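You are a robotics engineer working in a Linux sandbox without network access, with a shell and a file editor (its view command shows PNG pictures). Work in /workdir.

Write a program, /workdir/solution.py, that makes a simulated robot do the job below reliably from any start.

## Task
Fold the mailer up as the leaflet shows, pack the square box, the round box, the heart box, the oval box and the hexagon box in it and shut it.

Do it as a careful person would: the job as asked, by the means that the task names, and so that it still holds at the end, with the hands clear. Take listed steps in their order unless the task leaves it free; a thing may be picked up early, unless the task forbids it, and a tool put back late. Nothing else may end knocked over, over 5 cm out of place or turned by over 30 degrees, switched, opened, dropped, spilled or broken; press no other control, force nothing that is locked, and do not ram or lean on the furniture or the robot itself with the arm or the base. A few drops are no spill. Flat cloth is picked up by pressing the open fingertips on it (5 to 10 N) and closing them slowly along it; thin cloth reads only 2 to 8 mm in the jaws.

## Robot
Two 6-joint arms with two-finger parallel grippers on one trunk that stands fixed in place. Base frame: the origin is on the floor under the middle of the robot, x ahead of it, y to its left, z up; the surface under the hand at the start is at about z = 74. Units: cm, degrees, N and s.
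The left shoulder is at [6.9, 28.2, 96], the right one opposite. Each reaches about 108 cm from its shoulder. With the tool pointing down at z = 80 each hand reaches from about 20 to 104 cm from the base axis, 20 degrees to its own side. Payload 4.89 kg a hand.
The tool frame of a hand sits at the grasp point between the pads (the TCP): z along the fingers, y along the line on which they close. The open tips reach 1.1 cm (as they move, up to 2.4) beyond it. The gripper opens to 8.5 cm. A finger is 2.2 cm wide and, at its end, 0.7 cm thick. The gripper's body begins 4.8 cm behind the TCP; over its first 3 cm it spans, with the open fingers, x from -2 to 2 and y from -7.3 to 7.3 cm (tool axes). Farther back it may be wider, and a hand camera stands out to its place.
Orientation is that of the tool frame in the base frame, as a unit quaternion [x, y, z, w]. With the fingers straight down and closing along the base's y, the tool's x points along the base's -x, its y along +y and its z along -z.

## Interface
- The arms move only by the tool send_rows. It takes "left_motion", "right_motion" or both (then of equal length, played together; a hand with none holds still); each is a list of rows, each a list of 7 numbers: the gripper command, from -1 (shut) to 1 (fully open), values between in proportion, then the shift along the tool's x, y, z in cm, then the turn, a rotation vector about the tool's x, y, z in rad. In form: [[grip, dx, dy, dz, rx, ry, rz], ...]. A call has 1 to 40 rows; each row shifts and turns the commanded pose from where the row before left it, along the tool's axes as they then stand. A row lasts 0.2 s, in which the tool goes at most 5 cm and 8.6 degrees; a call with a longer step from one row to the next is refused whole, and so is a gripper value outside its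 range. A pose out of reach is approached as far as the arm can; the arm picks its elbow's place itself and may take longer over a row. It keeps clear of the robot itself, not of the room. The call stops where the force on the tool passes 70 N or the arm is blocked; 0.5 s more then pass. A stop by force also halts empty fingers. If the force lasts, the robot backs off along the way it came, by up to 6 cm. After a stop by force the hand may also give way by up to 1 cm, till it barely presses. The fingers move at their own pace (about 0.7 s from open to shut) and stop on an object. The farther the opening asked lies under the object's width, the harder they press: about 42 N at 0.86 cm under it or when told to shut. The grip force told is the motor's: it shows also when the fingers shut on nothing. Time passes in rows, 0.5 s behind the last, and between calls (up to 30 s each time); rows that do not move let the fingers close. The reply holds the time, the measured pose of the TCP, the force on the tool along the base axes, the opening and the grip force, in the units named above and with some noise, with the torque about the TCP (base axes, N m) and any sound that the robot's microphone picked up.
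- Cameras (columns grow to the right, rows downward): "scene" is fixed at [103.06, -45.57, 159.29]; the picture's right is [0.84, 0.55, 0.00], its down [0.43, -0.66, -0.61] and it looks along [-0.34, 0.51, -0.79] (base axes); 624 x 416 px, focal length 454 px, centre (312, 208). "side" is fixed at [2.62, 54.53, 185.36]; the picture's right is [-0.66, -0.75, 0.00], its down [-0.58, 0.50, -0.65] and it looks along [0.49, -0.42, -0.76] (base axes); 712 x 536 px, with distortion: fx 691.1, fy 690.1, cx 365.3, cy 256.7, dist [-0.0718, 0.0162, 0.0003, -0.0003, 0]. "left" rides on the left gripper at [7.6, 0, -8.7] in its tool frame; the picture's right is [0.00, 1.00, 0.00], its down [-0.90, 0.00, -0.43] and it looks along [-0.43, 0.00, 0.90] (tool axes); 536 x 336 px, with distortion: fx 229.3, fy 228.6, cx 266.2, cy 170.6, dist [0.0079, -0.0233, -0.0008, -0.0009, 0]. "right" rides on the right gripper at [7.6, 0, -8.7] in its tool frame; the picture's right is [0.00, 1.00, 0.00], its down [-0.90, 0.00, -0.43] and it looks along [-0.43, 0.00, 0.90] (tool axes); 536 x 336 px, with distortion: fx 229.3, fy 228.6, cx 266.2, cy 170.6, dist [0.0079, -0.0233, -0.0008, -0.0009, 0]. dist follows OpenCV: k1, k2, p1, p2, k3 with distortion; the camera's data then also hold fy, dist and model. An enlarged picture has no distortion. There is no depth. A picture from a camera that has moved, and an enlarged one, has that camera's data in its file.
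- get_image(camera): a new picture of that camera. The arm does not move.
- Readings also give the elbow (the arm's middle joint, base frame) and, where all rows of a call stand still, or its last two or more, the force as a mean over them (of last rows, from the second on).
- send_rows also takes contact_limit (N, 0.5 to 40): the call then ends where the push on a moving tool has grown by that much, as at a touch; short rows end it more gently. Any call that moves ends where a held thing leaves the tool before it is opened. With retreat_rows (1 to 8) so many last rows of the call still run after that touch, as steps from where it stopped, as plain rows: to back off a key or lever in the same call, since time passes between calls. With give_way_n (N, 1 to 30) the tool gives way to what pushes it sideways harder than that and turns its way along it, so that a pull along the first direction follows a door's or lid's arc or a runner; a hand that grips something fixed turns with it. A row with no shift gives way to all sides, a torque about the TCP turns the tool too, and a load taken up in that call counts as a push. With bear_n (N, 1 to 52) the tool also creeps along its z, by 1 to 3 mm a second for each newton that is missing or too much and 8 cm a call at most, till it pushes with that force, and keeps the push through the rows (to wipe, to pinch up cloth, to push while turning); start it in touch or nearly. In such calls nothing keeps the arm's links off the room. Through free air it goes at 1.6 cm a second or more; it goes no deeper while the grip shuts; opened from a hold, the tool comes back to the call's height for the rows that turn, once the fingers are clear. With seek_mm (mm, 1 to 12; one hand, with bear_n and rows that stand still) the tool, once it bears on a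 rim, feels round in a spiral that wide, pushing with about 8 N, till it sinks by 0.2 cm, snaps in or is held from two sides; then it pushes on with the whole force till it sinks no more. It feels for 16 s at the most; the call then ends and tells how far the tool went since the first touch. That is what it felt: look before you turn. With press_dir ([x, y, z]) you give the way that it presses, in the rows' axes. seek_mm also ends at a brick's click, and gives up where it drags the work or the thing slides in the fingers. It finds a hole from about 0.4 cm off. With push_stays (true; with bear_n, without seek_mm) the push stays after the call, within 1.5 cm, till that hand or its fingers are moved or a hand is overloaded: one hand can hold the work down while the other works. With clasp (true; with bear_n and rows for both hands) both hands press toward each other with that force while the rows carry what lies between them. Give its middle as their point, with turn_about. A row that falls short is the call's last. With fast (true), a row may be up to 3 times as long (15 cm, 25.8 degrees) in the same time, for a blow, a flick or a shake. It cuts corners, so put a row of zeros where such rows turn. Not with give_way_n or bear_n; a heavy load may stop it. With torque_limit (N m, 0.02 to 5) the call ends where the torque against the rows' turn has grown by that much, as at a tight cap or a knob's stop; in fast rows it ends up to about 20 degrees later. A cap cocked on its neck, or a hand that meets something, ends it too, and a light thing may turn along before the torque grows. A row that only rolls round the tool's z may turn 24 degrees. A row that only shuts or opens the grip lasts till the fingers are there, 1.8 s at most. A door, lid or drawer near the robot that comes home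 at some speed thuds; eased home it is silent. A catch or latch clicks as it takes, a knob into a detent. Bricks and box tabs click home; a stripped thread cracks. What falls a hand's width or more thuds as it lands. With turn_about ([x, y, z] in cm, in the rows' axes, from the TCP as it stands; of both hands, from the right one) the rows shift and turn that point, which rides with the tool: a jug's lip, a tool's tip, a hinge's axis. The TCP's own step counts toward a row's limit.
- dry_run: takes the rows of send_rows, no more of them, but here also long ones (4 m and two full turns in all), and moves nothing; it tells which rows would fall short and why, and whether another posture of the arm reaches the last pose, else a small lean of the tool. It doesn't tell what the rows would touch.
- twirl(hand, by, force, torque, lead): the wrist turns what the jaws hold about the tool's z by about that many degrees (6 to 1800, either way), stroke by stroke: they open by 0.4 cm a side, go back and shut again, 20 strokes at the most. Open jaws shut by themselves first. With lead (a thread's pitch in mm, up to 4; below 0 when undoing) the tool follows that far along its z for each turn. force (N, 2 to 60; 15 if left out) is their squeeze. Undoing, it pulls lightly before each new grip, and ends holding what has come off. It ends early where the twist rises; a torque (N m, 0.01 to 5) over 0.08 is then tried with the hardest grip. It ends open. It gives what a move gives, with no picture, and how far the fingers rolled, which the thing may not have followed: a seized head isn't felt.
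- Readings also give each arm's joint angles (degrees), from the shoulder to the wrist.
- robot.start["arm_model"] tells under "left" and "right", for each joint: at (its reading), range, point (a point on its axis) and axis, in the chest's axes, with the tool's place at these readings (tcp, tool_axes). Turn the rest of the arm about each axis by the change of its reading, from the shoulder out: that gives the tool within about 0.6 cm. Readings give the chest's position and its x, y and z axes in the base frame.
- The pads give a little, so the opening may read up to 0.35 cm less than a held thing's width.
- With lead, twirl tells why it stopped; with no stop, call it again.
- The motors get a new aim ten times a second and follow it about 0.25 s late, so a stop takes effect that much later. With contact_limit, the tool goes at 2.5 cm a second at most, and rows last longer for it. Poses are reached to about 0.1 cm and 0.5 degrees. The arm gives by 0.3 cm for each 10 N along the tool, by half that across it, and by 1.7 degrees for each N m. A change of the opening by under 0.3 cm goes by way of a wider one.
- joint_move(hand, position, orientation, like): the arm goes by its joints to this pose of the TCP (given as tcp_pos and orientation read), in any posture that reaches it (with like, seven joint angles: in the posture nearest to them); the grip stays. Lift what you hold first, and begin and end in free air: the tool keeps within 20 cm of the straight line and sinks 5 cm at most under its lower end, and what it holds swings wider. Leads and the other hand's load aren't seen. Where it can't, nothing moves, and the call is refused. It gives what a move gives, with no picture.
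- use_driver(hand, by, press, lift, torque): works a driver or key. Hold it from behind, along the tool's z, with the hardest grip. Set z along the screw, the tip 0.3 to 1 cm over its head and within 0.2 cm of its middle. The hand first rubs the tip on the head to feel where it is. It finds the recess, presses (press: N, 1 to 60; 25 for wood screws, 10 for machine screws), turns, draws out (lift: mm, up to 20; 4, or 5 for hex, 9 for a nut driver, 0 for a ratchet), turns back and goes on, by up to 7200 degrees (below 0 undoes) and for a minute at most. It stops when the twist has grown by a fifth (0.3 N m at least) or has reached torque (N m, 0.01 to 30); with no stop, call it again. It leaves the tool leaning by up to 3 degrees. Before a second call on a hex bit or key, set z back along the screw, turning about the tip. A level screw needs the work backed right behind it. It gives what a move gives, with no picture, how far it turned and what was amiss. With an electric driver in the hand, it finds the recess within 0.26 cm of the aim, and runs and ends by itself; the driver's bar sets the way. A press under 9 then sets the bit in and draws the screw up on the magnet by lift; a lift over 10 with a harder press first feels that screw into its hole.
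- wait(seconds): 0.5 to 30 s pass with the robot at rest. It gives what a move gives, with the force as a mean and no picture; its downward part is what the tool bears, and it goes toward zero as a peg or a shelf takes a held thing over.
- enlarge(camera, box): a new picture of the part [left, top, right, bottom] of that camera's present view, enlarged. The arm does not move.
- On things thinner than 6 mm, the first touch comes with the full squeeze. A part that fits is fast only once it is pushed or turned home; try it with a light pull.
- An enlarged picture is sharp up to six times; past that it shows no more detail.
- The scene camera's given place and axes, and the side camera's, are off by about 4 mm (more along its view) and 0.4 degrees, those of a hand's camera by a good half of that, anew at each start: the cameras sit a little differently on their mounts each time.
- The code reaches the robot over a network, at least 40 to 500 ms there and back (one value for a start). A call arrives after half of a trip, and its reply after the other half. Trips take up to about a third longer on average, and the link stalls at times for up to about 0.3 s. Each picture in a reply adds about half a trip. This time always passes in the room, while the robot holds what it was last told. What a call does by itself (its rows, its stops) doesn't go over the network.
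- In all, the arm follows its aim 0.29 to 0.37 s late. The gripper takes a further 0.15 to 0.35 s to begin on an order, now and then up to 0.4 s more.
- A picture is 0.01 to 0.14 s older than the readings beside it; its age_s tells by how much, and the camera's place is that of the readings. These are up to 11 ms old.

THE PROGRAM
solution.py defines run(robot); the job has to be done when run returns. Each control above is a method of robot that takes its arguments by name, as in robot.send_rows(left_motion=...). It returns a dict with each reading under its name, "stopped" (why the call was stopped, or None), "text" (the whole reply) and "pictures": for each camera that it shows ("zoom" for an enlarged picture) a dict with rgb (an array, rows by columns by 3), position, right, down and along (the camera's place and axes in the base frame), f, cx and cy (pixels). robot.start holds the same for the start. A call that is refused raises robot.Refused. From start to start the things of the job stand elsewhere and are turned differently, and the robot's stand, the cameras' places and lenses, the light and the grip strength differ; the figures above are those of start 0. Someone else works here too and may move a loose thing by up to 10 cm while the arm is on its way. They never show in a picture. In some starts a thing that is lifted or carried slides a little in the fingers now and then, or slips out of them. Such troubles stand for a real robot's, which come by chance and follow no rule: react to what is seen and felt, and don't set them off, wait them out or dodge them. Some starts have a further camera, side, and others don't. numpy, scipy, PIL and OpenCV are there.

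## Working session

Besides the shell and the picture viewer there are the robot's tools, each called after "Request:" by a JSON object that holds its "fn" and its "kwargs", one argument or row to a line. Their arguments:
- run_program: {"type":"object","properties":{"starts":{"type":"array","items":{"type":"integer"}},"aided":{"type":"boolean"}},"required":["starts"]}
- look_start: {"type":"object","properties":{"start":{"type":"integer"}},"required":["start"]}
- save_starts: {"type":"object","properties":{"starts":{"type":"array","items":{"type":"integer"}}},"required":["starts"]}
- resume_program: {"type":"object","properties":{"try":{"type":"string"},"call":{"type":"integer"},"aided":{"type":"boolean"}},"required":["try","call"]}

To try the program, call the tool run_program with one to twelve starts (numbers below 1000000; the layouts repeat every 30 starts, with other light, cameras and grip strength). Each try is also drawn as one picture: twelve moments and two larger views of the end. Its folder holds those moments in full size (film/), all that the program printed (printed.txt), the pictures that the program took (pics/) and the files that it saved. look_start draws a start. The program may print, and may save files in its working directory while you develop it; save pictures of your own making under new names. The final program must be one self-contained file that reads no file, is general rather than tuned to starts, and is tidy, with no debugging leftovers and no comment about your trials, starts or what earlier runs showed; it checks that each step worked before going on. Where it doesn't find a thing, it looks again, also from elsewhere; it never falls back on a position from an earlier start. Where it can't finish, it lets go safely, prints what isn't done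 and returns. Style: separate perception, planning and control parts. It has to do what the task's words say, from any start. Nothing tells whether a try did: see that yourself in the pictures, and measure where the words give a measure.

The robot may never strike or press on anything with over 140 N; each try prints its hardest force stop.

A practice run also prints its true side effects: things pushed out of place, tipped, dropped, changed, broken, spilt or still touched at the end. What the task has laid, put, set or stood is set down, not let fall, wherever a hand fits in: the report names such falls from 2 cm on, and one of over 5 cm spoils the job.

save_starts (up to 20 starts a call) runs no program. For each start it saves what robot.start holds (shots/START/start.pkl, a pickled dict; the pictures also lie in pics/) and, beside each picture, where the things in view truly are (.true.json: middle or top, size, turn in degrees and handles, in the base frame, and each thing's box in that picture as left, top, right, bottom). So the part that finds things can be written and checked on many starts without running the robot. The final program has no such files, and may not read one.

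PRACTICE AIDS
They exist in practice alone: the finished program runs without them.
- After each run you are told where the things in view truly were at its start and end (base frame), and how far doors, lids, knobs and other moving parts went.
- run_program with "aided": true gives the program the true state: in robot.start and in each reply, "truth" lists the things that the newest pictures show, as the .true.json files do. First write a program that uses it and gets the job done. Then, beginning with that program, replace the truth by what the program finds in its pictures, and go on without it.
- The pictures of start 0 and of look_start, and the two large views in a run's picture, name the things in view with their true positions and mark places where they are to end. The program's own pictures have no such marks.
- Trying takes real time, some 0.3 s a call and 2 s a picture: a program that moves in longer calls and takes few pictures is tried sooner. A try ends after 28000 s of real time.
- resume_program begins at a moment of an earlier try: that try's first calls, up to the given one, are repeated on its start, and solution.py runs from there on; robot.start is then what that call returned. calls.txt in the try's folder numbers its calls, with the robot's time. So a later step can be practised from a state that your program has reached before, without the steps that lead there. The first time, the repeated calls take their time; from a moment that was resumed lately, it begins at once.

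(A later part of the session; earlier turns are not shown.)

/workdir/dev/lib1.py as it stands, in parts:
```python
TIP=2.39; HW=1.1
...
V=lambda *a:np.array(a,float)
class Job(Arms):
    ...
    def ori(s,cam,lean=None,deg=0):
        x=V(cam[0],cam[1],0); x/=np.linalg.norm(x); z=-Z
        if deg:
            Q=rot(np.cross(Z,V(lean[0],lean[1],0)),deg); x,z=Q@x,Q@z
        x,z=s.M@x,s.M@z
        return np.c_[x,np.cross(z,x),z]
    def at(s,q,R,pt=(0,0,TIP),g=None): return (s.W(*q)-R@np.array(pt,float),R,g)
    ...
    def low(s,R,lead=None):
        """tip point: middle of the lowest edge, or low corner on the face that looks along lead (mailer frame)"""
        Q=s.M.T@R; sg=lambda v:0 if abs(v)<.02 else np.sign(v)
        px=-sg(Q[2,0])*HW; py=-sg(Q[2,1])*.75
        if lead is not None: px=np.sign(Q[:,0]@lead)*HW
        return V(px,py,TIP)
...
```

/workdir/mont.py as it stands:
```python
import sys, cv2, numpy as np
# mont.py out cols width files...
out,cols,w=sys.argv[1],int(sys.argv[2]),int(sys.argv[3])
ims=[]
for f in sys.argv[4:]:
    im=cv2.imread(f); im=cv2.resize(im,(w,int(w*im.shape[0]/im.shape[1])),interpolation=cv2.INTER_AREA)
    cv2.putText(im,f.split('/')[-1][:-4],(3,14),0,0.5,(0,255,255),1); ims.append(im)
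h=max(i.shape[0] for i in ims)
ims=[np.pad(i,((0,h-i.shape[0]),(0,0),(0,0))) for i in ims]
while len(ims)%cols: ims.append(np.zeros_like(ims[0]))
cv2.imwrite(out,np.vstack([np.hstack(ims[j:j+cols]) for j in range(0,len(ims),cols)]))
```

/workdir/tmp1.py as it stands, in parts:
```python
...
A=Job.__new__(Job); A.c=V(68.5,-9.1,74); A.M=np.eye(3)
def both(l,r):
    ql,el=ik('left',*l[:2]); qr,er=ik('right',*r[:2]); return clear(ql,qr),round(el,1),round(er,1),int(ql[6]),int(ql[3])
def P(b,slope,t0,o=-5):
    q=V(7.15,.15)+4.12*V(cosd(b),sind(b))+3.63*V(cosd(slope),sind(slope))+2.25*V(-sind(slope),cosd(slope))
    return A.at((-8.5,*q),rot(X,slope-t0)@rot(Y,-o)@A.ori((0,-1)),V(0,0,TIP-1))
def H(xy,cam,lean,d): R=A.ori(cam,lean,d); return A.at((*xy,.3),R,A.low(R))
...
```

View /workdir/runs/043_start5/film.png

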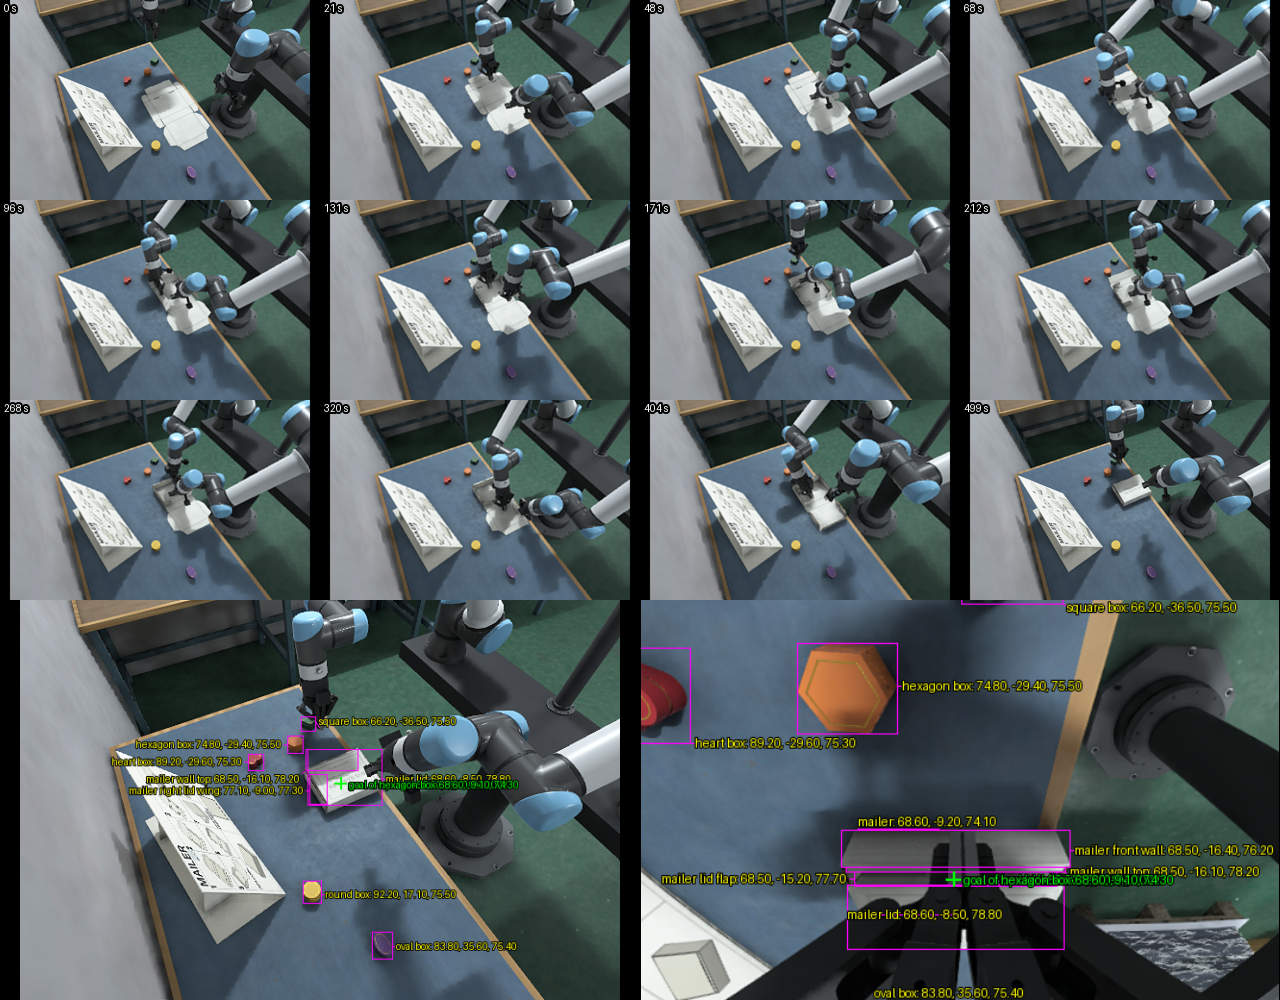

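View /workdir/start0/pics/000_scene.png

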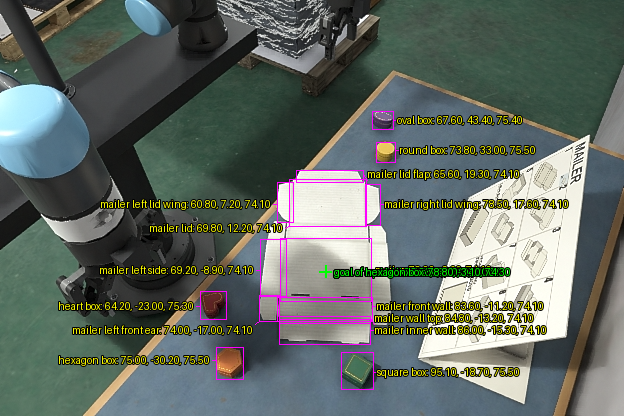

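```bash
cd /workdir && for f in runs/032_start5/log_*.txt; do echo "## $f"; cut -c1-210 $f | grep -v '^    [a-z]*=' | head -40; done 2>/dev/null | head -150; ls runs/0[23]*/log_* | head -50
```

```text
## runs/032_start5/log_click.txt
[109] t=272.0 l p=[ 5.94 -6.49 11.53] err=[-0.06  0.09 -0.1 ] re=0.4 F=[-0.1 -0.4  0.4] o=0.0 
[110] t=273.5 l p=[ 5.93 -6.44  7.86] err=[-0.07  0.14 -0.27] re=0.4 F=[2.21 1.99 1.4 ] o=0.0 
[111] t=275.7 l p=[ 5.96 -6.51  7.12] err=[-0.04  0.07  1.49] re=0.7 F=[-7.16  6.74 28.  ] o=0.0 
[112] t=277.1 l p=[ 5.99 -6.54  7.11] err=[-0.01  0.04  1.98] re=0.9 F=[-9.25  8.65 38.4 ] o=0.0 
[113] t=278.5 l p=[ 6.   -6.54  7.1 ] err=[0.   0.04 2.47] re=1.2 F=[-11.66   6.87  45.9 ] o=0.0 
[114] t=280.3 r p=[-4.35 -7.01  3.33] err=[ 0.15 -0.13 -0.19] re=0.7 F=[ 4.29 -1.42 -0.4 ] o=0.95 ['heard: click, click']
[115] t=282.1 r p=[-4.39 -6.96  3.35] err=[ 0.11 -0.08 -0.17] re=0.7 F=[-0.31 -1.1  -1.2 ] o=2.2 
[116] t=283.5 r p=[-4.59 -6.87 14.14] err=[-0.09  0.   -0.25] re=0.2 F=[-1.   -0.19  0.  ] o=2.2 
[117] t=285.0 l p=[ 6.06 -6.4  14.04] err=[ 0.06  0.18 -0.13] re=0.2 F=[-1.    0.41 -0.1 ] o=0.0 
## runs/032_start5/log_drag.txt
located [73.7 -2.5 74. ] 0.0
[2] t=5.2 l p=[-0.04 18.78  2.88] err=[-0.04 -0.    0.41] re=0.2 F=[-2.5  0.2 10.2] o=0.0 
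[2] t=5.2 r p=[ 0.05 -2.67  2.9 ] err=[0.05 0.11 0.43] re=0.2 F=[-2.5 -0.5  8.9] o=0.0 
[3] t=9.0 l p=[ 0.2  18.93  2.87] err=[0.2  0.15 0.4 ] re=0.4 F=[2.5 4.  9.6] o=0.0 
[3] t=9.0 r p=[ 0.09 -2.84  2.87] err=[ 0.09 -0.06  0.4 ] re=0.5 F=[2.  2.2 9.2] o=0.0 
[4] t=10.4 l p=[ 0.07 18.77 10.68] err=[ 0.07 -0.01  0.06] re=0.2 F=[ 0.3 -0.5  0.7] o=0.0 
[4] t=10.4 r p=[-0.07 -2.93 10.6 ] err=[-0.07 -0.15 -0.02] re=0.1 F=[ 0.   0.3 -0.4] o=0.0 
located [69.  -8.7 74. ] -0.318306611451348
[8] t=16.1 l p=[-0.04 18.74  2.88] err=[-0.04 -0.04  0.41] re=0.2 F=[-0.5 -0.1  8. ] o=0.0 
[8] t=16.1 r p=[-0.06 -2.75  2.87] err=[-0.06  0.03  0.4 ] re=0.1 F=[-4.3   0.58  7.1 ] o=0.0 
[9] t=19.9 l p=[ 0.24 18.87  2.87] err=[0.24 0.09 0.4 ] re=0.5 F=[ 4.6  1.1 10.6] o=0.0 
[9] t=19.9 r p=[ 0.14 -2.79  2.89] err=[ 0.14 -0.01  0.42] re=0.3 F=[2.8 0.3 7.6] o=0.0 
[10] t=21.3 l p=[-0.14 18.82 10.57] err=[-0.14  0.04 -0.05] re=0.2 F=[0.  0.1 0. ] o=0.0 
[10] t=21.3 r p=[ 0.09 -2.95 10.65] err=[ 0.09 -0.17  0.03] re=0.2 F=[ 0.  -0.1  0.2] o=0.0 
located [68.4 -8.9 74. ] 0.32008482378169845
## runs/032_start5/log_ears.txt
[43] t=111.0 r p=[-6.24 -5.88  3.98] err=[ 0.06 -0.08  0.06] re=0.3 F=[-1.   -0.39  0.6 ] o=0.02 
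[44] t=113.8 r p=[ -7.26 -10.34  10.96] err=[-0.05 -0.11  0.04] re=0.2 F=[-0.5 -0.2 -0.3] o=0.02 
[46] t=124.7 r p=[ 6.29 -5.9   3.94] err=[-0.02 -0.1   0.02] re=0.3 F=[ 0.6 -0.4  0.2] o=0.02 
[47] t=127.5 r p=[  7.24 -10.25  10.95] err=[ 0.03 -0.02  0.03] re=0.2 F=[ 0.5 -0.8  0. ] o=0.02 
hold 3 [-1.9   0.41 19.9 ] [ 0.1  -1.92  0.71]
[55] t=148.0 l p=[-6.43  5.9   3.92] err=[-0.12  0.1  -0.  ] re=0.2 F=[1.   0.29 0.3 ] o=0.0 
[56] t=150.8 l p=[-7.31 10.1  10.93] err=[-0.1  -0.13  0.01] re=0.2 F=[-1.   -0.29  0.5 ] o=0.0 
[58] t=161.6 l p=[6.23 5.82 3.9 ] err=[-0.07  0.02 -0.02] re=0.2 F=[-0.4  0.8 -0.1] o=0.0 
[59] t=164.4 l p=[ 7.06 10.24 10.85] err=[-0.15  0.01 -0.07] re=0.2 F=[-1.4   0.31  0.1 ] o=0.0 
## runs/032_start5/log_flap.txt
   down 0 -0.2 [3.89 0.07] 8.0
   in 0 [ 3.  -0.2] [3.33 0.05] [9.4 8.5]
   in 1 [ 2.73 -0.05] [3.33 0.05] [15.8  6.7]
   in 2 [2.69 0.04] [3.32 0.04] [16.7  5.5]
   in 3 [2.68 0.09] [3.31 0.04] [17.1  4. ]
[153] t=378.1 l p=[ 0.15 27.85  4.94] err=[0.15 0.49 0.29] re=0.6 F=[-3.  13.2  8.5] o=0.0 
   top [2.11 2.58]
[154] t=379.7 l p=[ 0.03 29.54  2.48] err=[ 0.03 -0.02 -0.07] re=0.2 F=[0.3 0.3 0. ] o=0.0 
[156] t=386.3 l p=[ 0.1  23.18  2.98] err=[0.1  0.05 0.13] re=0.4 F=[0.  2.3 3.5] o=0.0 
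[157] t=394.5 l p=[ 0.1  23.17  2.98] err=[0.1  0.04 0.13] re=0.4 F=[-0.6  2.2  3.2] o=0.0 
[158] t=396.9 l p=[ 0.   28.13  7.4 ] err=[ 0.    0.05 -0.23] re=0.4 F=[-0.7 -0.2  0. ] o=0.0 
## runs/032_start5/log_front.txt
located [68.3 -8.9 74. ] 0.3200848237816558
hold 2 [-2.99  1.72 34.3 ] [-0.01 -9.12  0.86]
   down 1 -0.30333333333333334 [5.03 0.07] 5.6
   in 0 [ 4.  -0.3] [4.23 0.05] [6.4 5.5]
   in 1 [ 3.66 -0.25] [4.22 0.06] [13.1  6.4]
   in 2 [ 3.55 -0.17] [4.21 0.05] [15.2  2.9]
[74] t=188.5 r p=[ -0.06 -15.41   5.68] err=[-0.06 -0.53  0.51] re=0.6 F=[ -3.56 -11.58  10.6 ] o=0.0 
   top [2.65 3.32]
[75] t=190.2 r p=[ -0.09 -17.66   2.64] err=[-0.09 -0.08  0.09] re=0.2 F=[-0.1  0.2  0.2] o=0.0 
[76] t=195.4 r p=[ -0.04 -14.61   4.57] err=[-0.04 -0.3  -0.03] re=0.3 F=[ 0.97 -5.61 -2.3 ] o=0.0 
[77] t=198.9 r p=[ -0.01 -17.84  11.45] err=[-0.01 -0.14  0.06] re=0.2 F=[-0.3 -0.2  0.2] o=0.0 
hold 2 [-1.59  2.31 25.6 ] [-0.07  2.49  0.69]
[83] t=213.1 r p=[-10.29  -1.58   5.31] err=[-0.19 -0.04  0.07] re=0.3 F=[-6.   -0.77  2.8 ] o=0.0 
[84] t=214.6 r p=[-12.19  -1.69  11.48] err=[-0.09 -0.15  0.04] re=0.2 F=[ 0.4 -0.7 -0.2] o=0.0 
[86] t=220.0 r p=[10.25 -1.5   5.34] err=[0.15 0.05 0.1 ] re=0.3 F=[6.1  0.07 0.5 ] o=0.0 
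[87] t=222.3 r p=[12.3  -1.47 11.31] err=[ 0.2   0.08 -0.13] re=0.2 F=[ 0.1  0.2 -0.2] o=0.0 
[89] t=228.5 r p=[  0.07 -15.84   3.99] err=[ 0.07 -0.11 -0.11] re=0.2 F=[ 0.99 -1.41  0.7 ] o=0.0 
[90] t=230.5 r p=[  0.06 -14.99   5.69] err=[ 0.06 -0.18  0.03] re=0.2 F=[-0.41 -1.2  -1.5 ] o=0.0 
[91] t=232.7 r p=[  0.05 -12.77   7.73] err=[ 0.05 -0.16  0.05] re=0.2 F=[-0.11 -1.9  -0.4 ] o=0.0 
[92] t=235.1 r p=[ 0.02 -9.46  8.74] err=[ 0.02 -0.18  0.04] re=0.1 F=[ 1.49 -2.21  0.6 ] o=0.0 
[93] t=237.6 r p=[ 0.06 -6.9   8.67] err=[ 0.06 -0.07  0.17] re=0.2 F=[ 1.7  -0.61  3.6 ] o=0.0 
[94] t=242.0 r p=[ 0.09 -5.89  7.78] err=[0.09 0.02 0.26] re=0.2 F=[0.5 0.1 4.6] o=0.0 
[95] t=245.2 r p=[ -0.   -18.29  12.48] err=[-0.   -0.13  0.05] re=0.2 F=[-0.5 -0.5 -0.7] o=0.0 
## runs/032_start5/log_over.txt
[97] t=249.4 r p=[ -4.6  -14.66   6.96] err=[-0.1  -0.15 -0.02] re=0.1 F=[-0.1 -0.8  0.2] o=3.21 
[98] t=252.0 r p=[ -4.43 -10.73   6.96] err=[ 0.07 -0.21 -0.02] re=0.1 F=[ 1.19 -1.01  1.  ] o=3.21 
[99] t=254.2 r p=[-4.5  -8.24  6.49] err=[ 0.   -0.22  0.01] re=0.1 F=[ 0.69 -1.7   2.7 ] o=3.21 
[100] t=256.2 r p=[-4.45 -7.4   6.34] err=[ 0.05 -0.21  0.12] re=0.2 F=[-2.92 -3.98  5.9 ] o=3.21 
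[101] t=258.2 r p=[-4.47 -6.54  6.19] err=[ 0.03 -0.13  0.52] re=0.8 F=[-3.7  -0.18 13.3 ] o=3.31 
[102] t=260.9 r p=[-4.44 -5.82  5.15] err=[ 0.06 -0.07  0.52] re=0.3 F=[ 1.1  -0.41 10.2 ] o=3.36 
[103] ['stopped in row 1 (right hand): the held thing left the tool; the commanded pose is now the measured one']
[104] t=263.8 r p=[-4.39 -6.03  5.11] err=[ 0.04 -0.03  0.  ] re=0.1 F=[-0.21 -2.1   5.3 ] o=2.58 
[105] t=265.8 r p=[-4.38 -6.04  3.64] err=[0.12 0.06 0.06] re=0.3 F=[ 0.6 -0.4  6.5] o=2.54 
[107] t=268.2 r p=[-4.44 -6.74  3.41] err=[ 0.06 -0.19 -0.11] re=0.7 F=[ 0.67 -5.4   3.6 ] o=0.93 
40.9
[108] t=269.6 r p=[-4.46 -6.79  3.39] err=[ 0.04  0.09 -0.13] re=0.3 F=[0.71 2.4  2.6 ] o=0.93 
## runs/032_start5/log_sides.txt
hold 3 [-2.4   0.81 37.9 ] [0.01 4.62 0.67]
   down 2 -0.64 [ 4.97 -0.51] 0.4
   in 0 [ 3.8  -0.64] [ 4.1 -0.6] [ 3.8 -0.2]
   in 1 [ 3.44 -0.64] [ 4.05 -0.68] [14.71  0.6 ]
[24] t=45.7 r p=[-13.15   2.35   4.71] err=[-0.56 -0.06  0.29] re=0.6 F=[-15.11  -1.82   7.1 ] o=0.02 
   top [2.92 2.23]
[25] t=47.3 r p=[-14.98   2.32   2.74] err=[-0.13 -0.09  0.07] re=0.2 F=[ 0.5 -0.1  0.4] o=0.02 
[27] t=54.5 r p=[-7.13 -0.58  4.33] err=[-0.13 -0.03  0.47] re=0.4 F=[-4.1   0.72 10.5 ] o=0.02 
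[28] t=62.7 r p=[-7.09 -0.6   4.26] err=[-0.09 -0.05  0.4 ] re=0.4 F=[-3.49  1.82  9.5 ] o=0.02 
[29] t=66.1 r p=[-13.02  -0.57   8.56] err=[-0.01 -0.02  0.02] re=0.1 F=[-0.2  0.2  0.1] o=0.02 
   down 2 -0.43000000000000005 [ 4.81 -0.09] 4.7
   in 0 [ 3.8  -0.43] [ 4.22 -0.06] [8.3 3. ]
   in 1 [ 3.6  -0.46] [ 4.18 -0.06] [14.1  2.3]
[36] t=79.5 r p=[13.29  2.25  5.08] err=[ 0.55 -0.16  0.48] re=1.0 F=[14.1   0.42  5.8 ] o=0.02 
   top [3.08 2.59]
[37] t=81.2 r p=[14.92  2.33  2.69] err=[ 0.07 -0.08  0.02] re=0.2 F=[0.5 0.5 0.5] o=0.02 
[39] t=88.4 r p=[ 7.24 -0.64  4.52] err=[ 0.24 -0.09  0.66] re=0.7 F=[ 5.79 -1.73  8.9 ] o=0.02 
[40] t=96.6 r p=[ 7.17 -0.65  4.44] err=[ 0.17 -0.1   0.58] re=0.5 F=[ 3.49 -2.12  7.8 ] o=0.02 
[41] t=99.0 r p=[12.95 -0.63  8.76] err=[-0.06 -0.09  0.22] re=0.2 F=[-0.3 -0.5 -1. ] o=0.02 
## runs/032_start5/log_wings.txt
located [68.6 -9.1 74. ] 0.0
hold 3 [-1.2 -1.6 37.4] [ 0.   14.92  0.59]
   down 0 -0.2 [ 3.97 -0.39] 0.0
   in 0 [ 3.  -0.2] [ 3.23 -0.34] [5.5 1.1]
   in 1 [ 2.7 -0.2] [ 3.23 -0.36] [13.3  3.7]
[131] t=313.5 l p=[-12.1   17.1    4.32] err=[-0.57  0.01 -0.06] re=0.7 F=[-18.1   0.6   9.2] o=0.0 
   top [2.32 1.84]
[132] t=315.1 l p=[-13.54  17.07   2.47] err=[ 0.06 -0.02 -0.2 ] re=0.3 F=[ 0.8 -0.4 -0.6] o=0.0 
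[134] t=322.5 l p=[-7.14 20.06  3.2 ] err=[0.02 0.01 0.02] re=0.5 F=[-2.9 -0.8  1.9] o=0.0 
[135] t=330.7 l p=[-7.12 20.07  3.19] err=[0.04 0.02 0.01] re=0.5 F=[-2.  -0.6  2.5] o=0.0 
[136] t=333.1 l p=[-11.95  20.07   7.54] err=[ 0.13  0.02 -0.2 ] re=0.3 F=[-0.1  0.5  0. ] o=0.0 
   down 0 -0.2 [ 4.08 -0.06] 5.0
   in 0 [ 3.  -0.2] [ 3.48 -0.06] [12.3  1.2]
   in 1 [ 2.94 -0.29] [ 3.47 -0.07] [11.9  3.3]
[141] t=343.8 l p=[12.35 17.16  4.59] err=[0.57 0.07 0.3 ] re=1.1 F=[12.7  0.5  5.1] o=0.0 
   top [2.6 2.1]
[142] t=345.5 l p=[13.7  17.15  2.63] err=[ 0.1   0.06 -0.04] re=0.4 F=[-0.7  0.   0.3] o=0.0 
[144] t=353.0 l p=[ 7.34 20.1   3.33] err=[0.18 0.05 0.15] re=0.4 F=[2.1 0.8 3.2] o=0.0 
[145] t=361.2 l p=[ 7.32 20.1   3.31] err=[0.16 0.05 0.13] re=0.4 F=[1.5 0.3 2.4] o=0.0 
[146] t=363.6 l p=[12.14 20.14  7.65] err=[ 0.06  0.09 -0.09] re=0.2 F=[ 0.  -0.4 -0.9] o=0.0 
runs/032_start5/log_click.txt
runs/032_start5/log_drag.txt
runs/032_start5/log_ears.txt
runs/032_start5/log_flap.txt
runs/032_start5/log_front.txt
runs/032_start5/log_over.txt
runs/032_start5/log_sides.txt
runs/032_start5/log_wings.txt
runs/033_start5/log_back.txt
runs/034_start5/log_back.txt
runs/035_start5/log_back.txt
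runs/036_start5/log_back.txt
runs/037_start5/log_back.txt
```

```bash
cd /workdir && ls runs/00[1-4]*/pics | head -40; ls pics
```

```text
runs/002_start0/pics:
000_left.json
000_left.png
000_right.json
000_right.png
000_scene.json
000_scene.png
000_side.json
000_side.png
001_zoom.json
001_zoom.png
002_zoom.json
002_zoom.png
003_zoom.json
003_zoom.png
004_zoom.json
004_zoom.png
005_zoom.json
005_zoom.png

runs/003_start3/pics:
000_left.json
000_left.png
000_right.json
000_right.png
000_scene.json
000_scene.png
000_side.json
000_side.png
001_zoom.json
001_zoom.png
002_zoom.json
002_zoom.png
003_zoom.json
003_zoom.png
004_zoom.json
004_zoom.png
005_zoom.json
005_zoom.png
006_zoom.json
m.png
m2.png
starts0.png
starts12.png
starts18.png
starts6.png
```

```bash
cd /workdir && python3 mont.py pics/m.png 3 500 runs/002_start0/pics/00[1-5]_zoom.png runs/003_start3/pics/00[1-4]_zoom.png
```

```text
(no output)
```

View /workdir/pics/m.png

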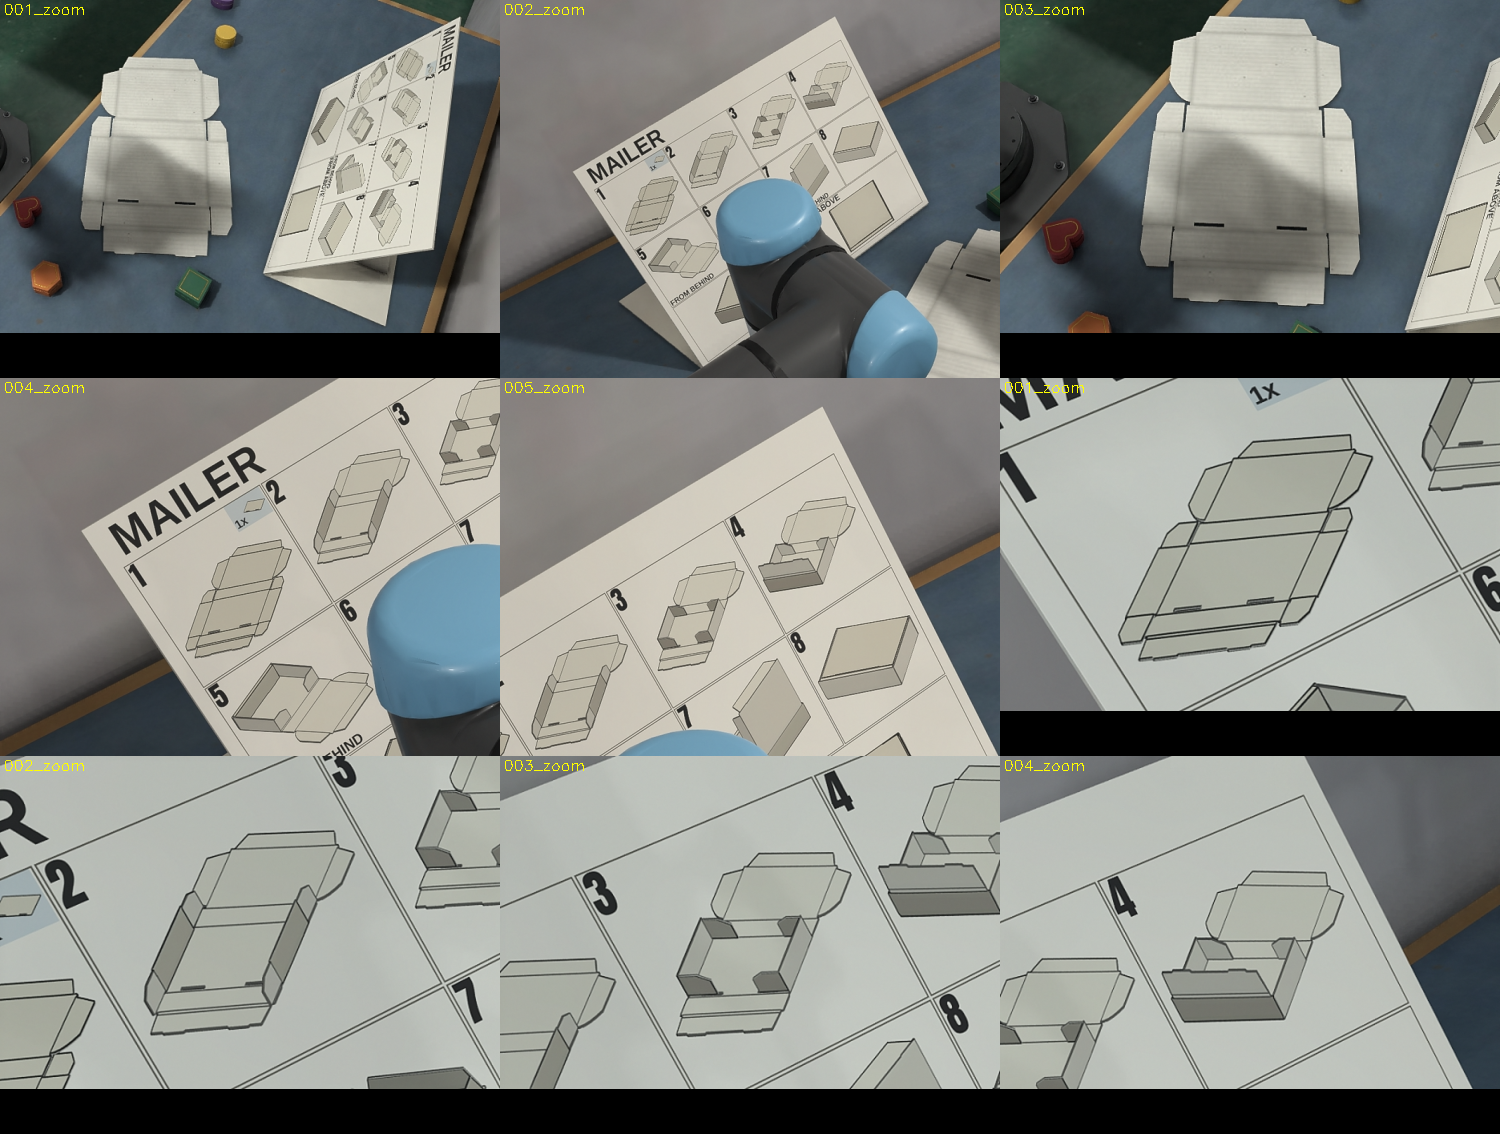

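```bash
cd /workdir && cat > tmp2.py <<'E'
from tmp1 import *
import json,glob
for c in((68.5,-9),(68.5,-6),(68.5,-12),(75,-9),(75,-12)):
  A.c=V(*c,74); print(c)
  for px,lx,d,xx in((-4.5,0,25,6),(-4.5,.5,30,6),(-4.5,0,35,6),(-5,.4,33,6),(-4.5,.4,35,5.5)):
    R=A.ori((lx,1),(lx,1),d)
    print('  click',px,lx,d,both(A.at((xx,-6.6,4.4),R,A.low(R)),A.at((px,-6.85,1.1),A.ori((-1,0)))))
  print('  over',both(A.at((0,3.5,.3),A.ori((0,1),(0,1),25),(HW,0,TIP)),A.at((-4.5,-6,1.1),A.ori((-1,0)))),both(A.at((2,3.5,.3),A.ori((0,1),(0,1),30),(HW,0,TIP)),A.at((-4.5,-6,1.1),A.ori((-1,0)))))
  for sx in(-1,1):
    Hh=A.at((0,5.5,.3),A.ori((0,1),(0,1),25),(HW,0,TIP))
    print('  side',both(Hh,A.at((sx*15.1,2,0),A.ori((-1,0),(0,-1),8))),both(Hh,A.at((sx*7.2,0,1),A.ori((-1,0),(0,-1),30))))
    Hh=A.at((0,14,.3),A.ori((0,-1),(0,-1),20),(HW,0,TIP))
    print('  wing',both(A.at((sx*13.8,17.5,0),A.ori((-1,0),(0,1),8)),Hh),both(A.at((sx*7.2,19.5,1),A.ori((-1,0),(0,1),30)),Hh))
  print('  flap',both(A.at((0,22,1),A.ori((0,1),(0,1),3)),Hh))
  print('  front',both(H((0,-8.3),(0,1),(0,1),35),A.at((0,-14.7,3),A.ori((0,-1),(0,-1),2))),both(H((0,3.5),(0,1),(0,1),25),A.at((0,-5,5),A.ori((0,-1),(0,-1),13))))
  print('  back',[both(P(96,59,43),H(xy,l,l,d)) for xy,l,d in(((2.5,3.5),(.6,-1),30),((3.8,4.2),(.6,-1),30),((4.5,4.2),(.3,-1),30))])
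E
python3 tmp2.py
python3 - <<'E'
import json,glob,numpy as np
for n in range(20):
    T={}
    for f in glob.glob(f'/workdir/shots/{n}/pics/*.true.json'):
        for t in json.load(open(f))['things']: T[t['name']]=t
    m=T['mailer']
    print(n,m['centre'][:2],m['yaw'],*[f"{k[:3]}({t['centre'][0]:.0f},{t['centre'][1]:.0f})r{min(np.hypot(t['centre'][0]-6,t['centre'][1]-s) for s in(42,-42)):.0f}" for k,t in T.items() if k.endswith(' box')])
E
```

```text
(68.5, -9)
  click -4.5 0 25 ((np.float64(-0.5), 'kn', 'box'), np.float64(0.0), np.float64(0.0), -62, 54)
  click -4.5 0.5 30 ((np.float64(2.6), 'kn', 'box'), np.float64(0.0), np.float64(0.0), -93, 40)
  click -4.5 0 35 ((np.float64(0.8), 'kn', 'box'), np.float64(0.0), np.float64(0.0), -62, 61)
  click -5 0.4 33 ((np.float64(2.9), 'kn', 'box'), np.float64(0.0), np.float64(0.0), -89, 45)
  click -4.5 0.4 35 ((np.float64(2.7), 'kn', 'box'), np.float64(0.0), np.float64(0.0), -89, 47)
  over ((np.float64(3.6), 'box', 'kn'), np.float64(0.0), np.float64(0.0), -67, 82) ((np.float64(4.6), 'kn', 'kn'), np.float64(0.0), np.float64(0.0), -69, 80)
  side ((np.float64(6.6), 'kn', 'box'), np.float64(0.0), np.float64(0.0), -69, 84) ((np.float64(5.3), 'kn', 'kn'), np.float64(0.0), np.float64(0.0), -69, 84)
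  wing ((np.float64(5.2), 'box', 'kn'), np.float64(0.0), np.float64(0.0), 18, 112) ((np.float64(4.5), 'kn', 'kn'), np.float64(0.0), np.float64(0.0), 5, 110)
  side ((np.float64(4.4), 'kn', 'cam'), np.float64(0.0), np.float64(0.0), -69, 84) ((np.float64(5.3), 'kn', 'kn'), np.float64(0.0), np.float64(0.0), -69, 84)
  wing ((np.float64(3.0), 'cam', 'box'), np.float64(0.0), np.float64(0.0), 12, 59) ((np.float64(4.5), 'kn', 'kn'), np.float64(0.0), np.float64(0.0), 4, 83)
  flap ((np.float64(-0.1), 'box', 'box'), np.float64(0.0), np.float64(0.0), -77, 91)
  front ((np.float64(1.8), 'box', 'box'), np.float64(0.0), np.float64(0.0), -59, 71) ((np.float64(4.8), 'box', 'box'), np.float64(0.0), np.float64(0.0), -67, 82)
  back [((np.float64(2.7), 'w3', 'w2'), np.float64(0.0), np.float64(0.0), 124, 70), ((np.float64(2.7), 'w3', 'w2'), np.float64(0.0), np.float64(0.0), 124, 70), ((np.float64(3.2), 'w3', 'w2'), np.float64(0.0), np.float64(0.0), 124, 70)]
(68.5, -6)
  click -4.5 0 25 ((np.float64(-0.5), 'kn', 'box'), np.float64(0.0), np.float64(0.0), -64, 59)
  click -4.5 0.5 30 ((np.float64(2.6), 'kn', 'box'), np.float64(0.0), np.float64(0.0), -95, 46)
  click -4.5 0 35 ((np.float64(0.8), 'kn', 'box'), np.float64(0.0), np.float64(0.0), -65, 65)
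  click -5 0.4 33 ((np.float64(2.9), 'kn', 'box'), np.float64(0.0), np.float64(0.0), -91, 50)
  click -4.5 0.4 35 ((np.float64(2.7), 'kn', 'box'), np.float64(0.0), np.float64(0.0), -91, 52)
  over ((np.float64(3.6), 'box', 'kn'), np.float64(0.0), np.float64(0.0), -70, 85) ((np.float64(4.6), 'kn', 'kn'), np.float64(0.0), np.float64(0.0), -71, 83)
  side ((np.float64(6.6), 'kn', 'box'), np.float64(0.0), np.float64(0.0), -72, 87) ((np.float64(5.3), 'kn', 'kn'), np.float64(0.0), np.float64(0.0), -72, 87)
  wing ((np.float64(5.2), 'box', 'kn'), np.float64(0.0), np.float64(0.0), 15, 114) ((np.float64(4.5), 'kn', 'kn'), np.float64(0.0), np.float64(0.0), 2, 111)
  side ((np.float64(4.4), 'kn', 'cam'), np.float64(0.0), np.float64(0.0), -72, 87) ((np.float64(5.3), 'kn', 'kn'), np.float64(0.0), np.float64(0.0), -72, 87)
  wing ((np.float64(3.0), 'cam', 'box'), np.float64(0.0), np.float64(0.0), 9, 62) ((np.float64(4.5), 'kn', 'kn'), np.float64(0.0), np.float64(0.0), 1, 85)
  flap ((np.float64(-0.1), 'box', 'box'), np.float64(0.0), np.float64(0.0), -80, 93)
  front ((np.float64(1.8), 'box', 'box'), np.float64(0.0), np.float64(0.0), -61, 75) ((np.float64(4.8), 'box', 'box'), np.float64(0.0), np.float64(0.0), -70, 85)
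  back [((np.float64(3.1), 'w3', 'w2'), np.float64(0.0), np.float64(0.0), 122, 75), ((np.float64(3.2), 'w3', 'w2'), np.float64(0.0), np.float64(0.0), 122, 75), ((np.float64(3.7), 'w3', 'w2'), np.float64(0.0), np.float64(0.0), 122, 75)]
(68.5, -12)
  click -4.5 0 25 ((np.float64(-0.5), 'kn', 'box'), np.float64(0.0), np.float64(0.0), -60, 49)
  click -4.5 0.5 30 ((np.float64(2.6), 'kn', 'box'), np.float64(0.0), np.float64(0.0), -91, 33)
  click -4.5 0 35 ((np.float64(0.8), 'kn', 'box'), np.float64(0.0), np.float64(0.0), -60, 56)
  click -5 0.4 33 ((np.float64(2.9), 'kn', 'box'), np.float64(0.0), np.float64(0.0), -86, 39)
  click -4.5 0.4 35 ((np.float64(2.7), 'kn', 'box'), np.float64(0.0), np.float64(0.0), -87, 41)
  over ((np.float64(3.6), 'box', 'kn'), np.float64(0.0), np.float64(0.0), -65, 78) ((np.float64(4.6), 'kn', 'kn'), np.float64(0.0), np.float64(0.0), -66, 77)
  side ((np.float64(6.6), 'kn', 'box'), np.float64(0.0), np.float64(0.0), -67, 80) ((np.float64(5.3), 'kn', 'kn'), np.float64(0.0), np.float64(0.0), -67, 80)
  wing ((np.float64(5.2), 'box', 'kn'), np.float64(0.0), np.float64(0.0), 20, 109) ((np.float64(4.5), 'kn', 'kn'), np.float64(0.0), np.float64(0.0), 9, 108)
  side ((np.float64(4.4), 'kn', 'cam'), np.float64(0.0), np.float64(0.0), -67, 80) ((np.float64(5.3), 'kn', 'kn'), np.float64(0.0), np.float64(0.0), -67, 80)
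  wing ((np.float64(3.0), 'cam', 'box'), np.float64(0.0), np.float64(0.0), 14, 56) ((np.float64(4.5), 'kn', 'kn'), np.float64(0.0), np.float64(0.0), 7, 82)
  flap ((np.float64(-0.1), 'box', 'box'), np.float64(0.0), np.float64(0.0), -74, 88)
  front ((np.float64(1.8), 'box', 'box'), np.float64(0.0), np.float64(0.0), -57, 66) ((np.float64(4.8), 'box', 'box'), np.float64(0.0), np.float64(0.0), -65, 78)
  back [((np.float64(2.2), 'w3', 'w2'), np.float64(0.0), np.float64(0.0), 126, 65), ((np.float64(2.3), 'w3', 'w2'), np.float64(0.0), np.float64(0.0), 126, 65), ((np.float64(2.7), 'w3', 'w2'), np.float64(0.0), np.float64(0.0), 126, 65)]
(75, -9)
  click -4.5 0 25 ((np.float64(-0.5), 'kn', 'box'), np.float64(0.0), np.float64(0.0), -64, 34)
  click -4.5 0.5 30 ((np.float64(2.2), 'box', 'box'), np.float64(7.7), np.float64(0.0), -95, 2)
  click -4.5 0 35 ((np.float64(0.8), 'kn', 'box'), np.float64(0.0), np.float64(0.0), -64, 43)
  click -5 0.4 33 ((np.float64(2.9), 'kn', 'box'), np.float64(0.0), np.float64(0.0), -91, 14)
  click -4.5 0.4 35 ((np.float64(2.7), 'kn', 'box'), np.float64(0.0), np.float64(0.0), -91, 20)
  over ((np.float64(3.6), 'box', 'kn'), np.float64(0.0), np.float64(0.0), -69, 68) ((np.float64(4.6), 'kn', 'kn'), np.float64(0.0), np.float64(0.0), -71, 66)
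  side ((np.float64(6.6), 'kn', 'box'), np.float64(0.0), np.float64(0.0), -71, 71) ((np.float64(5.3), 'kn', 'kn'), np.float64(0.0), np.float64(0.0), -71, 71)
  wing ((np.float64(5.2), 'box', 'kn'), np.float64(0.0), np.float64(0.0), 16, 102) ((np.float64(4.5), 'kn', 'kn'), np.float64(0.0), np.float64(0.0), 5, 99)
  side ((np.float64(4.4), 'kn', 'cam'), np.float64(0.0), np.float64(0.0), -71, 71) ((np.float64(5.3), 'kn', 'kn'), np.float64(0.0), np.float64(0.0), -71, 71)
  wing ((np.float64(3.0), 'cam', 'box'), np.float64(0.0), np.float64(0.0), 11, 38) ((np.float64(4.5), 'kn', 'kn'), np.float64(0.0), np.float64(0.0), 4, 69)
  flap ((np.float64(-0.1), 'box', 'box'), np.float64(0.0), np.float64(0.0), -78, 78)
  front ((np.float64(1.8), 'box', 'box'), np.float64(0.0), np.float64(0.0), -61, 57) ((np.float64(4.8), 'box', 'box'), np.float64(0.0), np.float64(0.0), -69, 68)
  back [((np.float64(2.5), 'w3', 'w2'), np.float64(0.0), np.float64(0.0), 121, 58), ((np.float64(2.6), 'w3', 'w2'), np.float64(0.0), np.float64(0.0), 121, 58), ((np.float64(3.1), 'w3', 'w2'), np.float64(0.0), np.float64(0.0), 121, 58)]
(75, -12)
  click -4.5 0 25 ((np.float64(-0.5), 'kn', 'box'), np.float64(0.0), np.float64(0.0), -62, 25)
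  click -4.5 0.5 30 ((np.float64(2.8), 'box', 'box'), np.float64(21.5), np.float64(0.0), -93, 2)
  click -4.5 0 35 ((np.float64(0.8), 'kn', 'box'), np.float64(0.0), np.float64(0.0), -62, 37)
  click -5 0.4 33 ((np.float64(3.2), 'kn', 'kn'), np.float64(9.6), np.float64(0.0), -88, 2)
  click -4.5 0.4 35 ((np.float64(2.5), 'kn', 'kn'), np.float64(3.9), np.float64(0.0), -89, 2)
  over ((np.float64(3.6), 'box', 'kn'), np.float64(0.0), np.float64(0.0), -67, 65) ((np.float64(4.6), 'kn', 'kn'), np.float64(0.0), np.float64(0.0), -68, 63)
  side ((np.float64(6.6), 'kn', 'box'), np.float64(0.0), np.float64(0.0), -68, 67) ((np.float64(5.3), 'kn', 'kn'), np.float64(0.0), np.float64(0.0), -68, 67)
  wing ((np.float64(5.2), 'box', 'kn'), np.float64(0.0), np.float64(0.0), 18, 99) ((np.float64(4.5), 'kn', 'kn'), np.float64(0.0), np.float64(0.0), 8, 97)
  side ((np.float64(4.4), 'kn', 'cam'), np.float64(0.0), np.float64(0.0), -68, 67) ((np.float64(5.3), 'kn', 'kn'), np.float64(0.0), np.float64(0.0), -68, 67)
  wing ((np.float64(3.0), 'cam', 'box'), np.float64(0.0), np.float64(0.0), 13, 33) ((np.float64(4.5), 'kn', 'kn'), np.float64(0.0), np.float64(0.0), 6, 67)
  flap ((np.float64(-0.1), 'box', 'box'), np.float64(0.0), np.float64(0.0), -76, 75)
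  front ((np.float64(1.8), 'box', 'box'), np.float64(0.0), np.float64(0.0), -59, 52) ((np.float64(4.8), 'box', 'box'), np.float64(0.0), np.float64(0.0), -67, 65)
  back [((np.float64(2.1), 'w3', 'w2'), np.float64(0.0), np.float64(0.0), 123, 52), ((np.float64(2.2), 'w3', 'w2'), np.float64(0.0), np.float64(0.0), 123, 52), ((np.float64(2.6), 'w3', 'w2'), np.float64(0.0), np.float64(0.0), 123, 52)]
0 [78.9, -3.2] 31.0 squ(95,-19)r92 rou(74,33)r68 hea(64,-23)r61 ova(68,43)r62 hex(75,-30)r70
1 [79.4, -7.8] 4.0 squ(75,-32)r70 rou(71,30)r66 hea(83,-31)r78 ova(86,34)r80 hex(96,-26)r92
2 [79.1, -6.0] -24.0 squ(91,-23)r87 rou(74,33)r69 hea(68,-26)r64 ova(97,26)r93 hex(71,-36)r66
3 [82.9, -5.0] 27.0 squ(84,-36)r78 rou(82,29)r78 hea(96,-29)r90 ova(75,27)r70 hex(70,-21)r67
4 [78.1, -14.1] 30.0 squ(93,-41)r87 rou(78,32)r72 hea(98,-31)r92 ova(81,14)r80 hex(66,-35)r60
5 [73.7, -2.5] 0.0 squ(66,-36)r60 rou(92,17)r90 hea(89,-30)r84 ova(84,36)r78 hex(75,-29)r70
6 [76.1, -0.2] -30.0 squ(68,-27)r64 rou(91,39)r85 hea(86,-22)r83 ova(83,34)r78 hex(76,-28)r72
7 [75.9, -3.8] -21.0 squ(68,-32)r63 rou(64,18)r63 hea(65,-20)r63 ova(87,28)r83 hex(80,-29)r75
8 [83.5, -4.6] -6.0 squ(68,-27)r63 rou(87,37)r82 hea(80,-40)r74 ova(69,28)r65 hex(76,-29)r71
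9 [73.9, -1.5] -4.0 squ(70,-31)r65 rou(80,34)r74 hea(81,-28)r76 ova(93,22)r89 hex(92,-23)r88
10 [84.0, 0.3] 24.0 squ(97,-26)r92 rou(90,34)r84 hea(87,-23)r83 ova(96,46)r90 hex(77,-24)r73
11 [83.5, -13.7] 0.0 squ(70,-34)r65 rou(80,23)r76 hea(76,-44)r70 ova(69,8)r72 hex(86,-36)r80
12 [79.9, -0.8] -5.0 squ(74,-23)r70 rou(61,18)r60 hea(92,-38)r86 ova(88,32)r82 hex(67,-31)r62
13 [79.0, 5.8] -172.0 squ(73,-30)r68 rou(73,32)r68 hea(109,-19)r106 ova(100,28)r95 hex(82,-33)r76
14 [76.0, -5.9] 19.0 squ(80,-27)r75 rou(70,27)r66 hea(71,-30)r66 ova(87,17)r85 hex(91,-33)r86
15 [82.3, -9.2] 2.0 squ(72,-39)r66 rou(67,-4)r72 hea(79,-48)r74 ova(75,24)r71 hex(90,-34)r84
16 [81.2, -5.4] -10.0 squ(88,-37)r82 rou(88,28)r83 hea(72,-38)r67 ova(99,24)r95 hex(84,-27)r79
17 [77.1, -12.4] 21.0 squ(79,-37)r73 rou(65,26)r62 hea(63,-32)r57 ova(87,21)r84 hex(98,-34)r93
18 [82.4, -11.0] -7.0 squ(98,-34)r92 rou(71,23)r67 hea(76,-38)r71 ova(85,36)r79 hex(89,-37)r83
19 [77.2, -10.8] -5.0 squ(71,-37)r65 rou(85,21)r82 hea(93,-37)r87 ova(66,20)r64 hex(103,-36)r97
```

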